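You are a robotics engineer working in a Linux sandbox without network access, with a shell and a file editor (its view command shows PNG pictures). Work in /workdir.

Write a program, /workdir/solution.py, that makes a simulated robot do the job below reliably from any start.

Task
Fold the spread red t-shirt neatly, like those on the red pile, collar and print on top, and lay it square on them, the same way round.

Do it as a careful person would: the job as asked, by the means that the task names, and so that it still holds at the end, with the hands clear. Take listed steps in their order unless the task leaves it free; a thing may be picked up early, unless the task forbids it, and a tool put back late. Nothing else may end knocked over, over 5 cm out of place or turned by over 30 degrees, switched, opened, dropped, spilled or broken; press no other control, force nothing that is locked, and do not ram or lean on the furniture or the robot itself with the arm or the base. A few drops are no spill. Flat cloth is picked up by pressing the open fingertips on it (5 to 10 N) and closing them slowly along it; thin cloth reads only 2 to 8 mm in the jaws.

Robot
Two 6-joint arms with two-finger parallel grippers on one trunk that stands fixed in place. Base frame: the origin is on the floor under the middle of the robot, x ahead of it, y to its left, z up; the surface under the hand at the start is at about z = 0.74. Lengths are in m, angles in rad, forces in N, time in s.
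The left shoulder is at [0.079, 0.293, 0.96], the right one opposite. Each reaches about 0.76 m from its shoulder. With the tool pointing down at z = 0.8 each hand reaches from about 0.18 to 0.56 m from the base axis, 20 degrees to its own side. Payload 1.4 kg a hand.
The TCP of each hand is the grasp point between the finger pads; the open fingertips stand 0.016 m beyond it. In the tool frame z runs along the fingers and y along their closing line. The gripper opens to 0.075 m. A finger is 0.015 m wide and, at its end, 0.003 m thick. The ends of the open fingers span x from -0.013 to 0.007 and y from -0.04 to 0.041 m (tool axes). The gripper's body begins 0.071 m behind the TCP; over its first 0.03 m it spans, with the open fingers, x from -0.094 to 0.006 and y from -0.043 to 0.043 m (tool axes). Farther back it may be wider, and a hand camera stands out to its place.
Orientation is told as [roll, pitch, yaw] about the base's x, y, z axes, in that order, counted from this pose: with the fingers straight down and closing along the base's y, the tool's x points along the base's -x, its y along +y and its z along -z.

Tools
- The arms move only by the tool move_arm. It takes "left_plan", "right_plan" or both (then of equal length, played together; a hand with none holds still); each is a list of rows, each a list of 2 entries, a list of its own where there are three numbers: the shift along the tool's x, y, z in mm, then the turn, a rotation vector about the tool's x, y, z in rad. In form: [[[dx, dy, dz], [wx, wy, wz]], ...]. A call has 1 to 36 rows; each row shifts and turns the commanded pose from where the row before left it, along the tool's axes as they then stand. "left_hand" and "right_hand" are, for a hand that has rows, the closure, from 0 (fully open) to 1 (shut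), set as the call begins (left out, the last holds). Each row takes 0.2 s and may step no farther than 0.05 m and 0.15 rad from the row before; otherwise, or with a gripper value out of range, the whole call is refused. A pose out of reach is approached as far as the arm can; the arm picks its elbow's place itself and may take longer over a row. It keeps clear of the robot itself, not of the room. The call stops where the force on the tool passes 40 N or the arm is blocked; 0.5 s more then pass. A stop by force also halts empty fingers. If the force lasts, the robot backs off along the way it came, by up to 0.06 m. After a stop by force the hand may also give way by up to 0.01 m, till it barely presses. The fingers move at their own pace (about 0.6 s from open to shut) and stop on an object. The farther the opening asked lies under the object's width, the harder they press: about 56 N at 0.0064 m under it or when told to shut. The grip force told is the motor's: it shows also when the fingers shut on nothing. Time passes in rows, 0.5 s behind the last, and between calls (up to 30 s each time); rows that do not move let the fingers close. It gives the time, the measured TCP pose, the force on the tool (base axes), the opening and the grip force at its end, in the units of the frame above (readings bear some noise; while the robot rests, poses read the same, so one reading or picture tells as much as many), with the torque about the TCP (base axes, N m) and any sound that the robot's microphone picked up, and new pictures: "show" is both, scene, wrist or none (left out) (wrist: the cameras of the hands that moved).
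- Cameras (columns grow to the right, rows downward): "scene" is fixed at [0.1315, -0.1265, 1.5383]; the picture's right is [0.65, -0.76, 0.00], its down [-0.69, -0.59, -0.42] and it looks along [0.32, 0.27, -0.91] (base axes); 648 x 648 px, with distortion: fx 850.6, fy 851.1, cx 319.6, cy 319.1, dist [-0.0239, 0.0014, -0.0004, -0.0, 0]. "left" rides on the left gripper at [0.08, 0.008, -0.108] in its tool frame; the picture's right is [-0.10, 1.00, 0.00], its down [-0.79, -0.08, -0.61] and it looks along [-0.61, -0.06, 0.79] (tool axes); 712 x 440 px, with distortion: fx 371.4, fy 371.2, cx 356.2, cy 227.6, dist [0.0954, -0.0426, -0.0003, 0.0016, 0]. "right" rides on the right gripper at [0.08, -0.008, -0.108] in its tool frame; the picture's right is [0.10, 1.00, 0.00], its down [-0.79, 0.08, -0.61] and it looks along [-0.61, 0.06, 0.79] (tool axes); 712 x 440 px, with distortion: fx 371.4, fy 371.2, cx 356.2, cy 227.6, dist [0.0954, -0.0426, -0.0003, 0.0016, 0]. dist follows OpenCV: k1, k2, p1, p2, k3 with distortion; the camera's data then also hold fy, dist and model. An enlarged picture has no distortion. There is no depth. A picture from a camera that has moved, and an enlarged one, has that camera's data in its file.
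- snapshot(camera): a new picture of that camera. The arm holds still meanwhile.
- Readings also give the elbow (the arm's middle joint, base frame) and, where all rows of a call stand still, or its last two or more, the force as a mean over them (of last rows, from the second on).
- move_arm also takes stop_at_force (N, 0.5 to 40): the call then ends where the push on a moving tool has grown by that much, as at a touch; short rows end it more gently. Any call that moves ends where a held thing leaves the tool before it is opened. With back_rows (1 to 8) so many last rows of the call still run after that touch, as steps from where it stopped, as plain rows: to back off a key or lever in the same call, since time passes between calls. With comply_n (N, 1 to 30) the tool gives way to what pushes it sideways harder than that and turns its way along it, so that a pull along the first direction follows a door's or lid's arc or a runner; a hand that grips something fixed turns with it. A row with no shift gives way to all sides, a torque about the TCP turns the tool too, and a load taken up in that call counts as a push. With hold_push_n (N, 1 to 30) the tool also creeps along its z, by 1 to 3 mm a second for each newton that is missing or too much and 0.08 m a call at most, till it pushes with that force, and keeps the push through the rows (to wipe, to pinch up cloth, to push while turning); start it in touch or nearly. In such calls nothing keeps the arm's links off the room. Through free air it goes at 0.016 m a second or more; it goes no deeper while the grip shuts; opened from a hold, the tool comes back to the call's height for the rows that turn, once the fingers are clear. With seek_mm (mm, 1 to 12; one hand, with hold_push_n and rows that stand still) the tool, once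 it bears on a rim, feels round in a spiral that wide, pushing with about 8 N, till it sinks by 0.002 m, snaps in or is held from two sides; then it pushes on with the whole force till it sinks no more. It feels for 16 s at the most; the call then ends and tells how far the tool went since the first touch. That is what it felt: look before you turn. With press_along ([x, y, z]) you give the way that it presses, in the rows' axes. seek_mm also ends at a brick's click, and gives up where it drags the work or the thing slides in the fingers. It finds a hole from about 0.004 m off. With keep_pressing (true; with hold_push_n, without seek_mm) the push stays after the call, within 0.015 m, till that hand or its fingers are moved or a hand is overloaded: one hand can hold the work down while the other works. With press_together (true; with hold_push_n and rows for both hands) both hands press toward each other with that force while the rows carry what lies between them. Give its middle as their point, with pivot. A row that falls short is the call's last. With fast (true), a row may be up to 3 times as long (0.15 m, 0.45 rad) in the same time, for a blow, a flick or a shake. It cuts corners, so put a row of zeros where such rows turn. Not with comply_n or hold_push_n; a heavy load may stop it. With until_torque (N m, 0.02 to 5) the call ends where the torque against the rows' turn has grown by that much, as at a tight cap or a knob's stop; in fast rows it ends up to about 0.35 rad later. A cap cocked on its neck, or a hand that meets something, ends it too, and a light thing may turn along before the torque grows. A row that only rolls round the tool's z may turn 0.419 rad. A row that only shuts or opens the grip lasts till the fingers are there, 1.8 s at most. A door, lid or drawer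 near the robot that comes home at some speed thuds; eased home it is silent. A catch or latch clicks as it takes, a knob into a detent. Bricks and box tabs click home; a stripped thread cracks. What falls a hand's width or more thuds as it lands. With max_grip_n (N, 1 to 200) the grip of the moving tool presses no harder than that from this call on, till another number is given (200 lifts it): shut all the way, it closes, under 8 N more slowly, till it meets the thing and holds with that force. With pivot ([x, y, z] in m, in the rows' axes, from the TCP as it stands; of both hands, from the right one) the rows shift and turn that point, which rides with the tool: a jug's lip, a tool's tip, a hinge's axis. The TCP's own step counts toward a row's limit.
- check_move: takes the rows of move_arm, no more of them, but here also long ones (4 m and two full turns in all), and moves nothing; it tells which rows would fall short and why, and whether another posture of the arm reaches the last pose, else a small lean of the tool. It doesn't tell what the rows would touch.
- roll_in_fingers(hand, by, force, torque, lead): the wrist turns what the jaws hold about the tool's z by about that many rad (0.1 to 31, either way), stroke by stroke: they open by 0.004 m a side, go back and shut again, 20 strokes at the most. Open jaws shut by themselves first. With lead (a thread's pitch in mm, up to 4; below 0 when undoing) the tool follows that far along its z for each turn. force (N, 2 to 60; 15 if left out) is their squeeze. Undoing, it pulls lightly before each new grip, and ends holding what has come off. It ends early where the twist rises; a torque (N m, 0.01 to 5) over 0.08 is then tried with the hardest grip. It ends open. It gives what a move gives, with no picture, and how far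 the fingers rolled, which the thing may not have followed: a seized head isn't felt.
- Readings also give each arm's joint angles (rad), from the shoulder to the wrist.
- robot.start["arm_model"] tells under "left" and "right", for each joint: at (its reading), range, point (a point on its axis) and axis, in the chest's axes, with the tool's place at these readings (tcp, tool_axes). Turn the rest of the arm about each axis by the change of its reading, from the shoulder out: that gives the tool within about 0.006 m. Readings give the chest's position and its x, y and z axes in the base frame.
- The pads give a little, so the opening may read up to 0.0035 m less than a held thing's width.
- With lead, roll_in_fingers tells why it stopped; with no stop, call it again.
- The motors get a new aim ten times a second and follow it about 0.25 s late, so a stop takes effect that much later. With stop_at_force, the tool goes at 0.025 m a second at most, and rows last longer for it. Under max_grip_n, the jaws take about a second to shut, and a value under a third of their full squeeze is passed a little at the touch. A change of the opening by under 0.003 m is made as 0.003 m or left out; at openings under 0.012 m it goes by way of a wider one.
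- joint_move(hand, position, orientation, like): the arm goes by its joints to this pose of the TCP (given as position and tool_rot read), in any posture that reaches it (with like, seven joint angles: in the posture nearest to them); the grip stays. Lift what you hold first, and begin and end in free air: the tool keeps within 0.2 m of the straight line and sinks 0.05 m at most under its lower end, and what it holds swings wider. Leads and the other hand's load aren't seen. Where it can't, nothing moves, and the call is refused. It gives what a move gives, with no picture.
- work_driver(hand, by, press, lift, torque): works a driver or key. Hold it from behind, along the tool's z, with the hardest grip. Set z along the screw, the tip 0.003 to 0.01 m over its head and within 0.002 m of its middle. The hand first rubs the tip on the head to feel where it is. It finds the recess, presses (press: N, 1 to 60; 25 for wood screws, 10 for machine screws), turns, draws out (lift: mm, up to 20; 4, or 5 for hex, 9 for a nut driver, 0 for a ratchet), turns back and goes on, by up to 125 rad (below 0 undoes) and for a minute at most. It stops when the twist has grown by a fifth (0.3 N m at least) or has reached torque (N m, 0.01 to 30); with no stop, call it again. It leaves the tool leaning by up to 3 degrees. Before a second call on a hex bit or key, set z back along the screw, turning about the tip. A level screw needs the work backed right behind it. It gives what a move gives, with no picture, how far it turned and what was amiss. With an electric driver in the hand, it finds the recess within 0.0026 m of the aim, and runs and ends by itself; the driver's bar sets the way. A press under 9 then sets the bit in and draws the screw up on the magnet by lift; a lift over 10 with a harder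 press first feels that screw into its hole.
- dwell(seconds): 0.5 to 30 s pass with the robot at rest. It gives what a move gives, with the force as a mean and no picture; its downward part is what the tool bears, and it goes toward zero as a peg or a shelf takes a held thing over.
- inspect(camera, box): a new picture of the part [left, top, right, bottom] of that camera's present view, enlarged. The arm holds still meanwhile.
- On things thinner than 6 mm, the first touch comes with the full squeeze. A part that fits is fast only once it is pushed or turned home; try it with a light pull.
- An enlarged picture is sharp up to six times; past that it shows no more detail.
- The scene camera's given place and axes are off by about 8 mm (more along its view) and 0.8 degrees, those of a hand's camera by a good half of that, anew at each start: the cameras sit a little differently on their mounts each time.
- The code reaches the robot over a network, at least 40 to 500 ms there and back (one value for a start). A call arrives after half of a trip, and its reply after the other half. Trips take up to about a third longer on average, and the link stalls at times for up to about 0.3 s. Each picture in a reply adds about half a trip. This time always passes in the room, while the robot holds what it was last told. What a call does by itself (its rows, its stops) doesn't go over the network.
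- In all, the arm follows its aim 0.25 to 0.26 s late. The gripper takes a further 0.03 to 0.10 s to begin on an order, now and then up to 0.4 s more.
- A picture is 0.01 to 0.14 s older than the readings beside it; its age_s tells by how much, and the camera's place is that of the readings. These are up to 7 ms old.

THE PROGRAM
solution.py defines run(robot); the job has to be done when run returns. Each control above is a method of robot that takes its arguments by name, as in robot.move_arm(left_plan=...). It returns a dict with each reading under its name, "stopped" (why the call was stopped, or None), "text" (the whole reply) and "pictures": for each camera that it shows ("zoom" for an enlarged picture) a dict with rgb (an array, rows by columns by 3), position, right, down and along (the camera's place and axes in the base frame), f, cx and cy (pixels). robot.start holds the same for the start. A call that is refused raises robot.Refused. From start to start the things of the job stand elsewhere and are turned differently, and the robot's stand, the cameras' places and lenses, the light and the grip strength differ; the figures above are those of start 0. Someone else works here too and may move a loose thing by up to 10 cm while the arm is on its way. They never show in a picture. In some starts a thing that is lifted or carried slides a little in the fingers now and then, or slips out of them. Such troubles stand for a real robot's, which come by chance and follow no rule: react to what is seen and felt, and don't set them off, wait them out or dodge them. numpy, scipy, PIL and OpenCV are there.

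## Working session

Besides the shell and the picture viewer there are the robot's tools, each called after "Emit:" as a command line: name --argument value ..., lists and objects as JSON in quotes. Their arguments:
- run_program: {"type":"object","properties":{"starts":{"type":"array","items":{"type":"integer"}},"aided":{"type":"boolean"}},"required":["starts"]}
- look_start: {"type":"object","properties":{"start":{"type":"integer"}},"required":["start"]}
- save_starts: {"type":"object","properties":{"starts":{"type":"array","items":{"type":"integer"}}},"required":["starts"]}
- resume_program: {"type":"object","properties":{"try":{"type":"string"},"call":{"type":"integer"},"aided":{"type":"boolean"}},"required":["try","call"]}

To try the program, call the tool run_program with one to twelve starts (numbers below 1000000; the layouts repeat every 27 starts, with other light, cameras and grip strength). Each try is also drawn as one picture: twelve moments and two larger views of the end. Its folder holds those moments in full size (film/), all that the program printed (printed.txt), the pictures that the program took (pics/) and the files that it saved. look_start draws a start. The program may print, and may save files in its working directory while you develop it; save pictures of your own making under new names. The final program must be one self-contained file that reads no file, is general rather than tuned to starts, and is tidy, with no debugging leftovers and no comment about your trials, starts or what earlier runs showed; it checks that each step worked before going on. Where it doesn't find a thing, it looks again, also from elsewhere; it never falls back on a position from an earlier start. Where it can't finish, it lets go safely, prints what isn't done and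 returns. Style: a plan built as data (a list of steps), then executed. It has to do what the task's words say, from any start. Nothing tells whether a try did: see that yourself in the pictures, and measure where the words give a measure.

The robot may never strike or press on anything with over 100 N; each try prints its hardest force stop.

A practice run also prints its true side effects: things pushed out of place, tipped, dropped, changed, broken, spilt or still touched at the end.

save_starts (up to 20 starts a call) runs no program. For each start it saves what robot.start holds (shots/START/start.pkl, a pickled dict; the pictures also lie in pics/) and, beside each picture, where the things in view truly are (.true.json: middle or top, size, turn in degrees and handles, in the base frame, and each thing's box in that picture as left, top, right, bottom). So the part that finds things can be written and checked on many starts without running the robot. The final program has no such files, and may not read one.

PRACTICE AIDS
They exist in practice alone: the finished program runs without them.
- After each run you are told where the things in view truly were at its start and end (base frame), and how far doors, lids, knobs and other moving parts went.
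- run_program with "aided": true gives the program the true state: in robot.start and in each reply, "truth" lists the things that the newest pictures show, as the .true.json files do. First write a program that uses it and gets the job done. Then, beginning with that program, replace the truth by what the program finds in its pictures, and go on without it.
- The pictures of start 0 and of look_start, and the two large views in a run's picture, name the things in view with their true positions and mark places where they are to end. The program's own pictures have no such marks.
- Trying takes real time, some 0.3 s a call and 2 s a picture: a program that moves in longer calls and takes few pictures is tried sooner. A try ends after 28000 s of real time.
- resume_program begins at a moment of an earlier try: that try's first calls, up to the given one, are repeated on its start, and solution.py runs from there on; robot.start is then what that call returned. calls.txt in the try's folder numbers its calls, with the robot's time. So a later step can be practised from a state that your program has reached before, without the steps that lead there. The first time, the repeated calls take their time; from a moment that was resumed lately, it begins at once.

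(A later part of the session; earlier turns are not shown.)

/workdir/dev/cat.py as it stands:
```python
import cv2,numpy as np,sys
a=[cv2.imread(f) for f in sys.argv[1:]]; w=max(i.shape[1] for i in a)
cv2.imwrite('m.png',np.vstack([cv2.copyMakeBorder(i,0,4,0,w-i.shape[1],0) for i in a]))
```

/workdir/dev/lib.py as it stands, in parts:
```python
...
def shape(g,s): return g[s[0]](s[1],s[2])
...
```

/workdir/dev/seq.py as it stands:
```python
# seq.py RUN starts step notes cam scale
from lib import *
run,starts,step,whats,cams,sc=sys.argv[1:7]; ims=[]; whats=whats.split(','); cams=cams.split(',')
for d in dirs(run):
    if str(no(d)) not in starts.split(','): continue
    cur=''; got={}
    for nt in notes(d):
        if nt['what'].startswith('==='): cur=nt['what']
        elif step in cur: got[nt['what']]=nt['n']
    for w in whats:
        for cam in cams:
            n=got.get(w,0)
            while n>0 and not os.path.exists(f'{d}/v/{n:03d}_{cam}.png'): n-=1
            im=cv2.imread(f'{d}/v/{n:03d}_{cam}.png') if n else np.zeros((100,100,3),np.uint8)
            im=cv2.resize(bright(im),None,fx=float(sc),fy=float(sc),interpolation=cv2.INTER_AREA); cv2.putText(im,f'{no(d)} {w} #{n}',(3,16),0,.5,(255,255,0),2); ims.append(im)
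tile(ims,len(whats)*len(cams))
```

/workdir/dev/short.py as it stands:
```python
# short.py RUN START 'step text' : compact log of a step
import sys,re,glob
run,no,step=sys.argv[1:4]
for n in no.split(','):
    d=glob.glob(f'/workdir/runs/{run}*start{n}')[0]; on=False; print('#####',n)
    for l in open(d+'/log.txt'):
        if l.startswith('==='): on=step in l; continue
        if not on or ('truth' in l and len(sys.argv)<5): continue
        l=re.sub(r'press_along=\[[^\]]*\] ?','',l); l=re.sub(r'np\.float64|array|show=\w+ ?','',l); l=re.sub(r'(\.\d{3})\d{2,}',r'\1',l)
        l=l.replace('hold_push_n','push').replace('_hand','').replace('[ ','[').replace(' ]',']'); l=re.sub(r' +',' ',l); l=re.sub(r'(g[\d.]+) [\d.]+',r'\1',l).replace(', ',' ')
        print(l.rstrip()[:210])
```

View /workdir/dev/m.png

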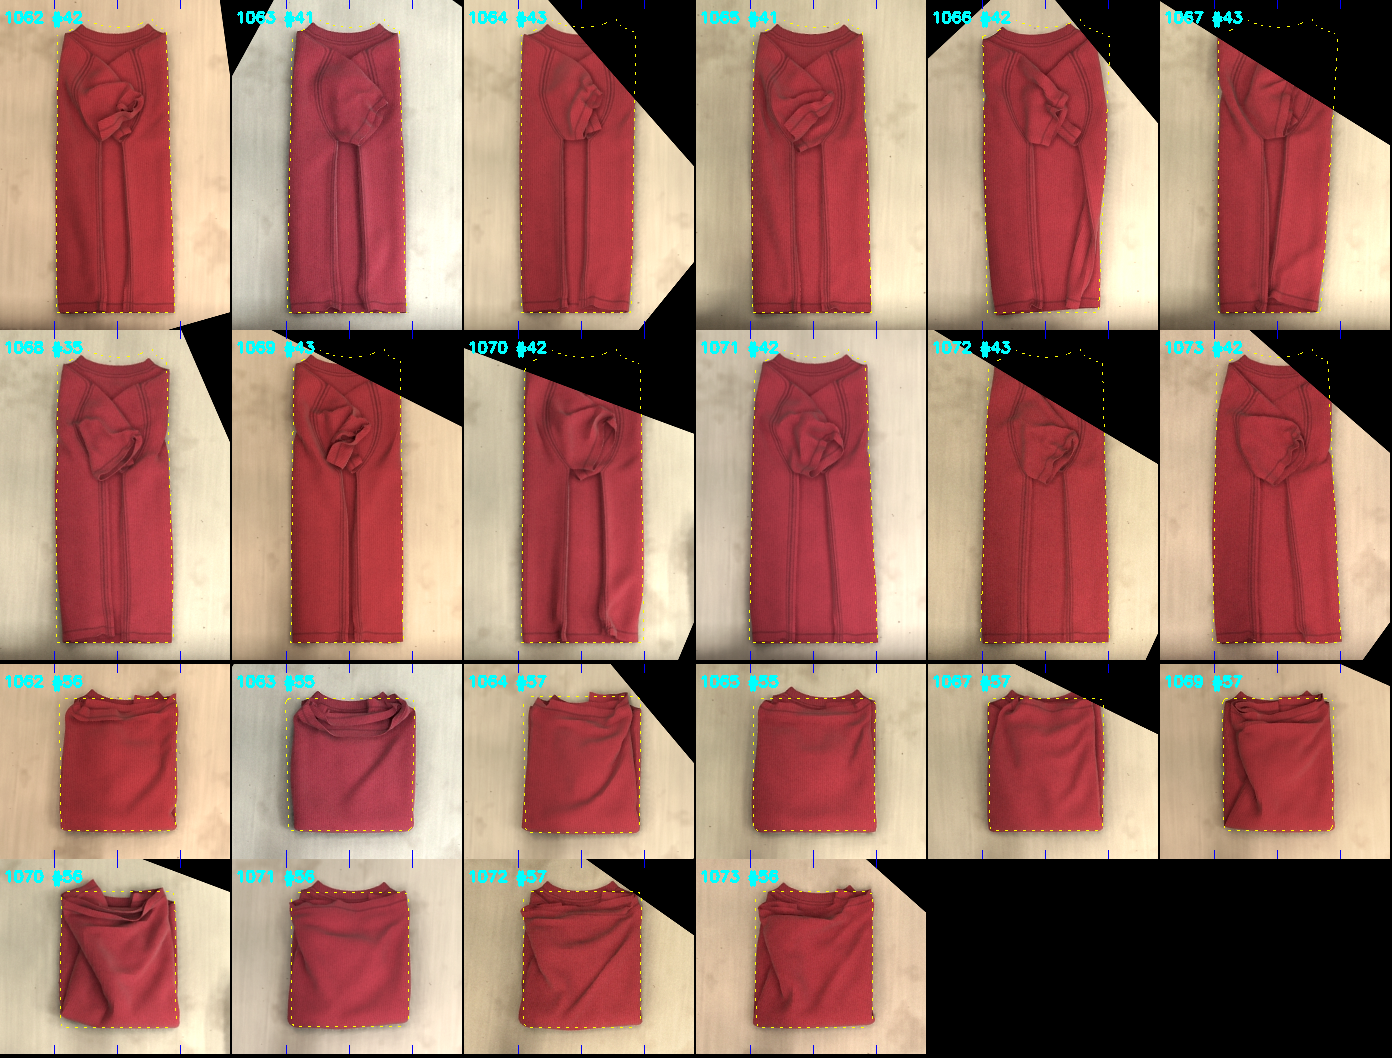

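```bash
cd /workdir/dev && cat pv.py; python3 pv.py 027 'fold the hem' 1066:l 1068:l 1070:l 1070:r 1072:l 1064:l; python3 short.py 027 1068 'fold the hem' | cut -c1-250 | head -50
```

```text
# pv.py RUN 'step' start:hand ... : hover, pinched, later close-ups at the fingertips
from lib import *
run,step=sys.argv[1:3]; ims=[]; whats=os.environ.get('W','hover,pinched,lifted').split(',')
for a in sys.argv[3:]:
    s,h=a.split(':'); cam={'l':'left','r':'right'}[h]
    d=[d for d in dirs(run) if no(d)==int(s)][0]; cur=''; got={}
    for nt in notes(d):
        if nt['what'].startswith('==='): cur=nt['what']
        elif step in cur: got.setdefault(nt['what'],nt['n'])
    for w in whats:
        n=got.get(w)
        if n is None or not os.path.exists(f'{d}/v/{n:03d}_{cam}.png'): ims.append(np.zeros((10,10,3),np.uint8)); continue
        im=bright(cv2.imread(f'{d}/v/{n:03d}_{cam}.png'))[110:330,235:480].copy()
        g=pickle.load(open(f'{d}/v/{n:03d}.pkl','rb'))[cam+'_finger_gap']
        cv2.putText(im,f'{a} {w} {g}',(3,14),0,.45,(255,255,0),1); ims.append(im)
tile(ims,6)
##### 1068
#36 [95.5] n=19 left=0.47 right=0.47 l [0.235 0.036 0.766] a[-1.94 0.17 0.86] F[-1 1 2] g0.0398 | r [0.24 -0.121 0.766] a[1.47 -0.17 0.01] F[-1 0 0] g0.0401
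 * hover {'right': ((1.0) ([-0.007 0.001])) 'left': ((0.31) ([0. -0.]))} shirt [0.231 -0.047 0.031 0.105 0.103 0.094 0.083]
#37 [97.5] n=4 l [0.235 0.038 0.756] a[-2.07 0.17 0.8] F[-1 1 2] g0.0398 | r [0.234 -0.121 0.755] a[1.38 -0.15 0.03] F[0 1 2] g0.0401
#38 [100.3] n=10 push=6 l [0.233 0.036 0.749] a[-2.06 0.16 0.8] F[-1 5 8] g0.0398 | r [0.235 -0.126 0.74] a[1.38 -0.15 0.03] F[-1 2 9] g0.0398
#39 [101.8] n=4 push=6 l [0.234 0.036 0.75] a[-2.06 0.16 0.8] F[-2 4 9] g0.0398 | r [0.235 -0.126 0.74] a[1.38 -0.15 0.03] F[-1 1 9] g0.0401
#40 [103.7] n=5 push=6 l [0.237 0.028 0.75] a[-2.06 -0.04 0.77] F[-1 3 6] g0.0398 | r [0.236 -0.126 0.74] a[1.39 0.07 0.04] F[-2 0 8] g0.0398
#41 [105.3] n=4 push=6 l [0.238 0.024 0.747] a[-2.06 0.06 0.77] F[2 3 9] g0.0398 | r [0.236 -0.126 0.739] a[1.39 -0.02 0.09] F[0 2 10] g0.0398
 * level {'left': ([2.512 -0.298 -0.064]) 'right': ([1.338 0.805 1.316])} shirt [0.231 -0.047 0.031 0.105 0.103 0.094 0.083]
#42 [107.5] n=4 push=6 left=1.0 right=1.0 l [0.241 0.019 0.747] a[-2.06 0.08 0.77] F[1 2 9] g0.0017 | r [0.243 -0.125 0.739] a[1.39 -0.06 0.09] F[0 0 10] g0.0031
 * pinched 0.954 {'left': ([0.036 0.066]) 'right': ([0.033 -0.078])} {'left': ([0.03  0.071]) 'right': ([0.03 -0.08])} shirt [0.208 -0.048 0.027 0.105 0.103 0.094 0.083]
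#43 [109.5] n=4 left=0.6 l [0.24 0.012 0.75] a[-2.27 0.19 0.76] F[-1 1 5] g0.0296
#44 [111.1] n=4 l [0.231 0.014 0.834] a[-2.26 0.26 0.79] F[3 0 -2] g0.0296
#45 [113.8] n=15 left=0.43 l [0.216 0.036 0.82] a[-1.72 0.15 0.64] F[0 1 -1] g0.0425
 > left hand out of reach approached as far as the arm can: row 9 (row 9: the arm would meet the robot's body; short by 0.01 m and 0.07 rad)
 > stopped in row 9 (left hand): the arm was blocked (arm near the robot's body); the commanded pose is now the measured one
 * hover {'left': (0.0 ([0. 0.]))} shirt [0.208 -0.048 0.027 0.105 0.103 0.094 0.083]
#46 [115.2] n=7 l [0.219 0.031 0.813] a[-1.78 0.17 0.74] F[0 -1 2] g0.0425
 > left hand out of reach approached as far as the arm can: row 2 (row 2: the arm would meet the robot's body; short by 0.019 m and 0.122 rad)
#47 [116.2] n=7 l [0.219 0.031 0.813] a[-1.78 0.17 0.74] F[-1 -1 2] g0.0425
 > left hand out of reach approached as far as the arm can: row 1 (row 1: the arm would meet the robot's body; short by 0.024 m and 0.122 rad)
#48 [117.2] n=7 l [0.219 0.032 0.812] a[-1.78 0.17 0.74] F[-1 -1 2] g0.0425
 > left hand out of reach approached as far as the arm can: row 1 (row 1: the arm would meet the robot's body; short by 0.021 m and 0.122 rad)
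#49 [118.1] n=10 push=6 l [0.219 0.032 0.812] a[-1.78 0.17 0.74] F[0 -1 2] g0.0425
 > left hand out of reach approached as far as the arm can: row 1 (row 1: the arm would meet the robot's body; short by 0.0 m and 0.0 rad)
#50 [119.1] n=4 push=6 l [0.219 0.031 0.81] a[-1.78 0.17 0.74] F[1 0 2] g0.0425
 > left hand out of reach approached as far as the arm can: row 1 (row 1: the arm would meet the robot's body; short by 0.0 m and 0.0 rad)
#51 [120.0] n=4 push=6 l [0.219 0.031 0.809] a[-1.78 0.17 0.74] F[0 0 4] g0.0425
 > left hand out of reach approached as far as the arm can: row 1 (row 1: the arm would meet the robot's body; short by 0.0 m and 0.0 rad)
#52 [121.0] n=4 push=6 l [0.22 0.03 0.809] a[-1.78 0.18 0.74] F[0 0 2] g0.0425
 > left hand out of reach approached as far as the arm can: row 1 (row 1: the arm would meet the robot's body; short by 0.0 m and 0.0 rad)
#53 [122.0] n=4 push=6 l [0.22 0.031 0.808] a[-1.78 0.18 0.74] F[0 -1 2] g0.0425
 > left hand out of reach approached as far as the arm can: row 1 (row 1: the arm would meet the robot's body; short by 0.0 m and 0.0 rad)
#54 [122.9] n=4 push=6 l [0.221 0.03 0.808] a[-1.78 0.18 0.75] F[1 -1 2] g0.0425
 > left hand out of reach approached as far as the arm can: row 1 (row 1: the arm would meet the robot's body; short by 0.0 m and 0.0 rad)
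#55 [124.7] n=5 push=6 l [0.212 0.035 0.788] a[-1.77 -0.09 0.82] F[-1 0 1] g0.0425
#56 [126.7] n=6 push=6 l [0.207 0.036 0.772] a[-1.77 -0.39 0.82] F[0 0 2] g0.0425
 * level {'left': ([-18.143 -22.771 -24.589])} shirt [0.208 -0.048 0.027 0.105 0.103 0.094 0.083]
#57 [128.7] n=4 push=6 left=1.0 l [0.205 0.037 0.758] a[-1.77 -0.39 0.82] F[-2 1 2] g0.0
 * pinched 0.9552 {'left': ([-0.001 0.083])} {'left': ([0.023 0.084])} shirt [0.207 -0.045 0.021 0.105 0.103 0.094 0.083]
#58 [130.6] n=4 left=0.6 l [0.189 0.045 0.763] a[-1.78 -0.44 0.82] F[1 0 -2] g0.0299
#59 [131.8] n=4 l [0.187 0.046 0.779] a[-1.85 -0.5 0.8] F[-1 0 2] g0.0299
 > left hand out of reach approached as far as the arm can: row 2 (row 2: the arm would meet the robot's body; short by 0.01 m and 0.07 rad)
#60 [133.4] n=14 left=0.39 l [0.191 0.045 0.777] a[-1.85 -0.48 0.8] F[2 0 -2] g0.0459
 > left hand out of reach approached as far as the arm can: row 1 (row 1: the arm would meet the robot's body; short by 0.007 m and 0.105 rad)
 * hover {'left': (0.0 ([-0. 0.]))} shirt [0.207 -0.045 0.021 0.105 0.103 0.094 0.083]
#61 [135.1] n=10 l [0.201 0.04 0.776] a[-1.77 -0.22 0.68] F[-1 1 0] g0.0459
 > stopped in row 4 (left hand): the arm was blocked (arm near the robot's body); the commanded pose is now the measured one
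#62 [136.3] n=8 l [0.206 0.038 0.773] a[-1.8 -0.14 0.71] F[2 -1 -2] g0.0459
 > left hand out of reach approached as far as the arm can: row 2 (row 2: the arm would meet the robot's body; short by 0.004 m and 0.07 rad)
```

View /workdir/dev/m.png

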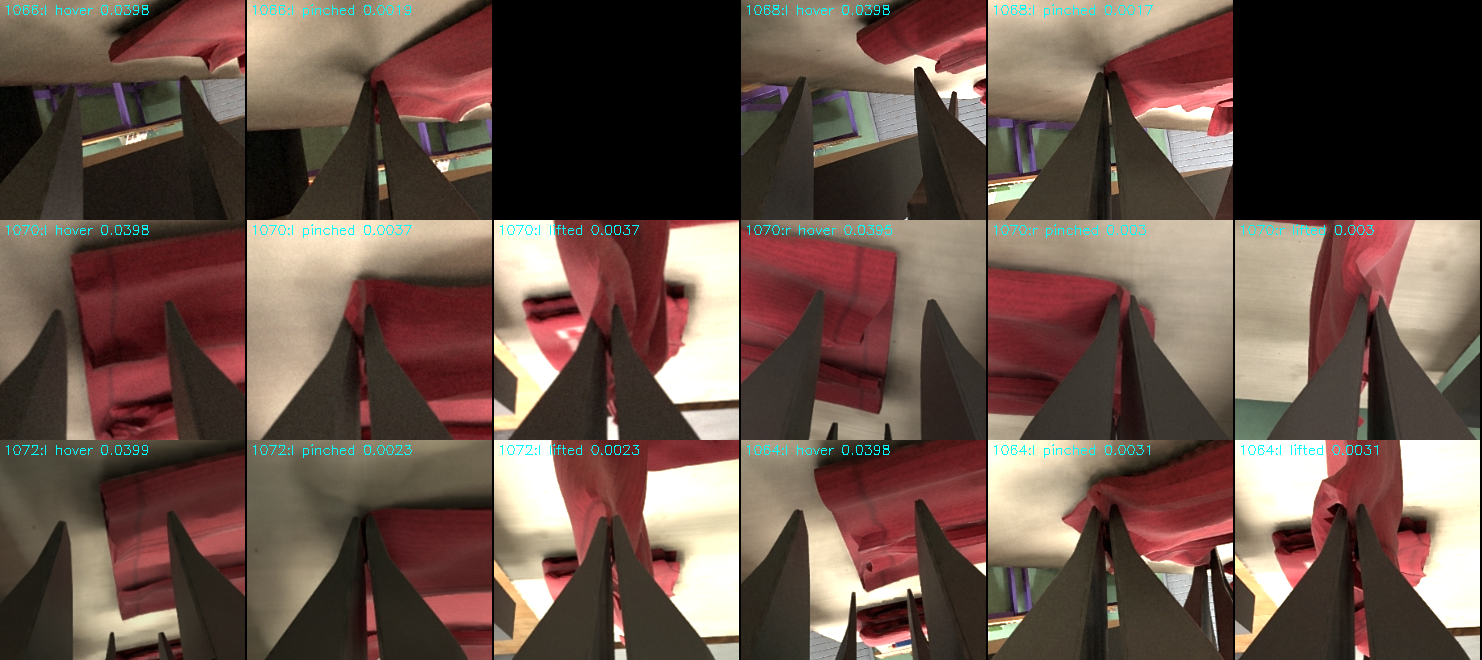

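```bash
cd /workdir && for st in 'fold the hem' 'lay the shirt'; do echo "$st"; for d in runs/027_* ; do echo -n "${d#*start} "; sed -n "/=== $st/,\$p" $d/log.txt | grep -m1 "left_hand=1.0" | sed 's/.*\] l /l /; s/F\[[^]]*\]//g' | cut -c1-150; done; done; python3 dev/short.py 027 1070 'lay the shirt' | cut -c1-230 | head -24; cd dev;  W=hover,pinched python3 pv.py 027 'lay the shirt' 1063:l 1063:r 1067:l 1067:r 1070:l 1070:r 1071:l 1071:r 1062:l
```

```text
fold the hem
1062 #49 [130.7] n=4 show=both hold_push_n=6 press_along=[0.4047839166230736, -0.04878493009990963, 0.9131100762988171] left_hand=1.0 right_hand=1.0 l [0.2
1063 #48 [117.2] n=4 show=both hold_push_n=6 press_along=[0.6960568192132867, -0.023501651606633825, 0.7176019626495195] left_hand=1.0 right_hand=1.0 l [0.
1064 #50 [118.5] n=4 show=both hold_push_n=6 press_along=[0.4361066745428499, -0.009581967027973927, 0.8998439610993961] left_hand=1.0 right_hand=1.0 l [0.
1065 #48 [111.7] n=4 show=both hold_push_n=6 press_along=[0.7016991055471594, -0.004975940681570683, 0.7124560374427674] left_hand=1.0 right_hand=1.0 l [0.
1066 #49 [118.8] n=4 show=both hold_push_n=6 press_along=[0.6886371897564336, 0.0016451207357381726, 0.7251042093810561] left_hand=1.0 right_hand=1.0 l [0.
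1067 #50 [124.5] n=4 show=both hold_push_n=6 press_along=[0.498021982735174, -0.016331305640968626, 0.867010607298773] left_hand=1.0 right_hand=1.0 l [0.24
1068 #42 [107.5] n=4 show=both hold_push_n=6 press_along=[0.4146909321901458, -0.019260166161369448, 0.9097584716608603] left_hand=1.0 right_hand=1.0 l [0.
1069 #50 [111.6] n=4 show=both hold_push_n=6 press_along=[0.42649176079286155, -0.016202590192909372, 0.9043463131161895] left_hand=1.0 right_hand=1.0 l [0
1070 #49 [124.2] n=4 show=both hold_push_n=6 press_along=[0.35789943145416653, 0.003104310851774696, 0.9337549786849438] left_hand=1.0 right_hand=1.0 l [0.
1071 #49 [114.0] n=4 show=both hold_push_n=6 press_along=[0.3392388810179408, -0.0061336446245039145, 0.9406802644944326] left_hand=1.0 right_hand=1.0 l [0
1072 #50 [114.6] n=4 show=both hold_push_n=6 press_along=[0.3382660362755212, -0.010443351477549656, 0.9409925744193542] left_hand=1.0 right_hand=1.0 l [0.
1073 #49 [134.4] n=4 show=both hold_push_n=6 press_along=[0.3600587504863912, -0.005420231618000745, 0.9329138852473929] left_hand=1.0 right_hand=1.0 l [0.
lay the shirt
1062 #89 [246.9] n=4 show=both hold_push_n=6 press_along=[0.43491496990676043, 0.021561391931226293, 0.9002133498948955] left_hand=1.0 right_hand=1.0 l [0.
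1063 #89 [223.5] n=4 show=both hold_push_n=6 press_along=[0.46780677590465636, -0.06288565904120647, 0.8815907294797535] left_hand=1.0 right_hand=1.0 l [0.
1064 #90 [222.9] n=4 show=both hold_push_n=6 press_along=[0.46560231984989753, 0.017013226910408838, 0.8848305091148748] left_hand=1.0 right_hand=1.0 l [0.
1065 #87 [211.6] n=4 show=both hold_push_n=6 press_along=[0.44481701734675555, -0.0010586541953774363, 0.8956208463016204] left_hand=1.0 right_hand=1.0 l [
1066 1067 #90 [228.8] n=4 show=both hold_push_n=6 press_along=[0.4579514879729877, 0.04210313104654704, 0.8879795949341425] left_hand=1.0 right_hand=1.0 l [0.47
1068 1069 #89 [209.0] n=4 show=both hold_push_n=6 press_along=[0.4525627291914128, 0.024786518989434635, 0.891388021359501] left_hand=1.0 right_hand=1.0 l [0.44
1070 #90 [233.4] n=4 show=both hold_push_n=6 press_along=[0.469389276738697, 0.031296454829616294, 0.8824365352804817] left_hand=1.0 right_hand=1.0 l [0.45
1071 #89 [212.4] n=4 show=both hold_push_n=6 press_along=[0.480080106864451, -0.05514540695388906, 0.8754896202039789] left_hand=1.0 right_hand=1.0 l [0.46
1072 #89 [218.2] n=4 show=both hold_push_n=6 press_along=[0.45049118557535245, 0.02141144452246411, 0.8925240846959677] left_hand=1.0 right_hand=1.0 l [0.4
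1073 #88 [249.0] n=4 show=both hold_push_n=6 press_along=[0.43739852003531626, -0.0005893137089487606, 0.8992675838593692] left_hand=1.0 right_hand=1.0 l [
##### 1070
#83 [217.2] n=7 l [0.33 0.441 0.95] a[-1.1 -0. -0.] F[-2 0 -1] g0.0053 | r [0.328 -0.441 0.95] a[1.09 -0. 0. ] F[-5 2 -2] g0.0058
 * look 0.8535 shirt [0.351 0.139 3.178 0.235 0.193 0.017]
#84 [221.8] n=16 left=0.4 right=0.4 l [0.458 0.22 0.773] a[-1.53 -0.15 0.45] F[-2 1 2] g0.0453 | r [0.464 0.067 0.774] a[1.57 0.15 0.63] F[0 0 1] g0.0448
 * hover {'right': (0.0 ([0. 0.])) 'left': (0.0 ([-0. -0.]))} shirt [0.351 0.139 3.178 0.235 0.193 0.017]
#85 [223.3] n=2 l [0.457 0.219 0.762] a[-1.53 -0.16 0.44] F[-1 0 2] g0.0453 | r [0.462 0.067 0.761] a[1.57 0.16 0.61] F[-5 -4 1] g0.0448
#86 [226.1] n=10 push=6 l [0.455 0.218 0.741] a[-1.54 -0.15 0.45] F[-1 1 5] g0.0453 | r [0.464 0.071 0.749] a[1.57 0.14 0.63] F[0 -1 4] g0.045
#87 [227.6] n=4 push=6 l [0.455 0.219 0.74] a[-1.53 -0.15 0.45] F[0 0 7] g0.0453 | r [0.463 0.072 0.748] a[1.57 0.14 0.63] F[0 -1 6] g0.045
#88 [229.6] n=6 push=6 l [0.454 0.218 0.745] a[-1.52 0.05 0.48] F[0 2 11] g0.0453 | r [0.465 0.078 0.75] a[1.58 -0.07 0.52] F[1 0 8] g0.045
#89 [231.4] n=5 push=6 l [0.455 0.218 0.741] a[-1.53 -0.1 0.46] F[-2 1 7] g0.0453 | r [0.465 0.078 0.75] a[1.58 0.04 0.52] F[-2 -2 7] g0.045
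 * level {'left': ([6.389 0.341 2.192]) 'right': ([3.845 1.505 3.62])} shirt [0.351 0.139 3.178 0.235 0.193 0.017]
#90 [233.4] n=4 push=6 left=1.0 right=1.0 l [0.45 0.216 0.743] a[-1.53 -0.12 0.47] F[0 0 8] g0.005 | r [0.463 0.081 0.75] a[1.58 0.06 0.53] F[-3 -4 8] g0.0
 * pinched 0.8885 {'left': ([-0.089 -0.071]) 'right': ([-0.095 0.064])} {'left': ([-0.083 -0.076]) 'right': ([-0.089 0.065])} shirt [0.365 0.141 3.184 0.235 0.193 0.017]
#91 [235.4] n=4 right=0.6 r [0.479 0.091 0.752] a[1.56 -0.02 0.61] F[-1 -2 6] g0.0301
#92 [237.0] n=3 r [0.478 0.089 0.814] a[1.55 -0.03 0.63] F[-4 -3 -2] g0.0301
#93 [238.7] n=5 right=0.36 r [0.471 0.068 0.762] a[1.56 0.14 0.66] F[-5 -4 2] g0.048
 * hover {'right': (0.0 ([0. 0.]))} shirt [0.365 0.141 3.184 0.235 0.193 0.017]
#94 [240.1] n=2 r [0.472 0.069 0.756] a[1.57 0.15 0.66] F[-6 -2 1] g0.048
#95 [241.2] n=2 r [0.475 0.069 0.758] a[1.57 0.15 0.67] F[7 4 -2] g0.048
#96 [244.0] n=10 push=6 r [0.477 0.072 0.748] a[1.57 0.13 0.68] F[0 0 4] g0.0478
#97 [245.6] n=4 push=6 r [0.476 0.073 0.748] a[1.57 0.13 0.69] F[2 0 6] g0.0478
#98 [247.4] n=5 push=6 r [0.479 0.078 0.748] a[1.6 -0.05 0.62] F[-2 -2 7] g0.0482
#99 [249.1] n=4 push=6 r [0.482 0.079 0.748] a[1.6 0. 0.62] F[0 0 6] g0.0482
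 * level {'right': ([1.213 1.174 2.358])} shirt [0.365 0.141 3.184 0.235 0.193 0.017]
```

View /workdir/dev/m.png

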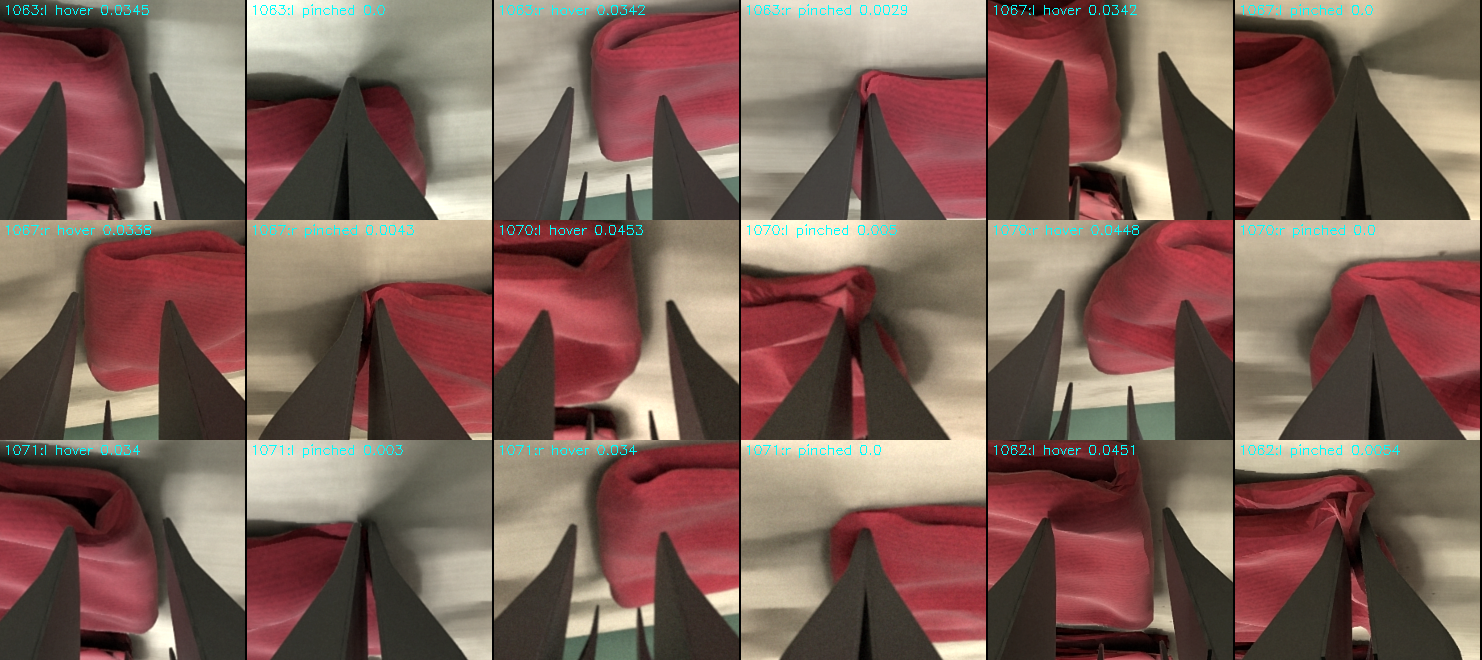

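```bash
cd /workdir/dev && python3 stage.py 027 'lay the shirt' laid last 4 0.001 -0.17,0.17,-0.165,0.165 && cp m.png m1.png; python3 seq.py 027 1062,1064,1069,1073 'lay the shirt' sides left,right 0.46; python3 - <<'E'
import cv2,numpy as np
m=cv2.imread('m.png'); h=m.shape[0]//2
cv2.imwrite('m2.png',np.hstack([m[:h],m[h:2*h]]))
E
python3 cat.py m1.png m2.png; python3 dstat3.py 027; python3 dstat.py 027 | grep laid
```

```text
1062 pinc n(214,  9) h(218,  35)(192, -35) c( 93, 45)(140, -9) | hang n(225, 16) h(218,  42)(208, -59) c(111, 48)(155,-10) | drap n(206, 33) h(190,  58)(183, -58) c( 95, 57)(143,  2)
1063 pinc n(208, 21) h(209,  59)(194, -37) c(100, 63)(125, -2) | pinc n(215,  4) h(219,  42)(197, -53) c(111, 54)(131,-12) | pinc n(216, -2) h(220,  37)(197, -59) c(114, 52)(132,-15)
1064 pinc n(174,  5) h(191,  20)(170, -21) c( 80, 34)( 81, -9) | hang n(211, 18) h(214,  40)(204, -46) c(118, 46)(120,  1) | drap n(214, 21) h(215,  55)(204, -54) c(138, 49)(130,  7)
1065 pinc n(213, 28) h(204,  35)(182, -38) c(110, 46)(101,-45) | drap n(201, 31) h(171,  61)(159, -79) c( 99, 49)( 97,-45)
1067 pinc n(224,  2) h(207,   6)(183, -11) c(142, 38)(108,-25) | hang n(237,-34) h(245,  75)(211, -76) c(170, 24)(179,  0) | drap n(212,-50) h(210,  99)(158,-108) c(153, 10)(186, 22)
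1069 pinc n(193,  0) h(199,  18)(190,  -2) c( 88, 30)( 97, -5) | drap n(204, 12) h(199,  57)(206, -52) c(128, 27)(123, -7)
1070 pinc n(194, 13) h(202,  30)(227, -34) c( 91, 47)( 82,-55) | pinc n(195, 25) h(202,  44)(227, -20) c( 91, 56)( 84,-46) | pinc n(192, 28) h(199,  46)(224, -19) c( 89, 61)( 82,-41)
1071 pinc n(235, 15) h(224,  59)(208, -36) c(117, 45)(157,-13) | hang n(242, 35) h(210,  84)(213,-121) c(183, -2)(172, -2) | drap n(223, 44) h(177,  97)(192,-114) c(180, -7)(161, 11)
1072 pinc n(208,  4) h(204,  55)(185, -43) c( 79, 51)(125,-25) | hang n(226, 22) h(200,  75)(201, -61) c(105, 54)(141,-14) | drap n(207, 48) h(167, 106)(186, -57) c( 94, 66)(133,  1)
1073 pinc n(210, -2) h(219,  42)(187, -55) c( 94, 51)(100,-62) | drap n(210, 22) h(187,  74)(175, -59) c(108, 52)(139,-30)
      laid neck [115, 29] mid [-10, 5] corners [[-116, -96], [121, -63], [109, 108], [-126, 91]] top 0.813 est [-6, 0]
      laid neck [112, 16] mid [-5, 6] corners [[103, -98], [109, 106], [-108, 101], [-125, -86]] top 0.816 est [-21, 5]
      laid neck [118, 26] mid [-15, 4] corners [[-119, -99], [117, -68], [110, 109], [-119, 103]] top 0.817 est [3, 1]
      laid neck [129, -47] mid [15, -8] corners [[104, -133], [133, 118], [-83, 95], [-114, -85]] top 0.821 est [6, -2]
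      laid neck [109, 6] mid [-6, -2] corners [[-110, -92], [111, -95], [104, 98], [-124, 82]] top 0.822 est [-11, 1]
      laid neck [127, 30] mid [-1, -6] corners [[-103, -111], [127, -106], [105, 123], [-128, 81]] top 0.814 est [0, 3]
      laid neck [124, 19] mid [-8, 7] corners [[-109, -97], [124, -81], [107, 110], [-117, 102]] top 0.813 est [-7, 0]
      laid neck [116, 11] mid [-13, 5] corners [[-115, -97], [113, -82], [104, 114], [-120, 102]] top 0.817 est [-7, 5]
```

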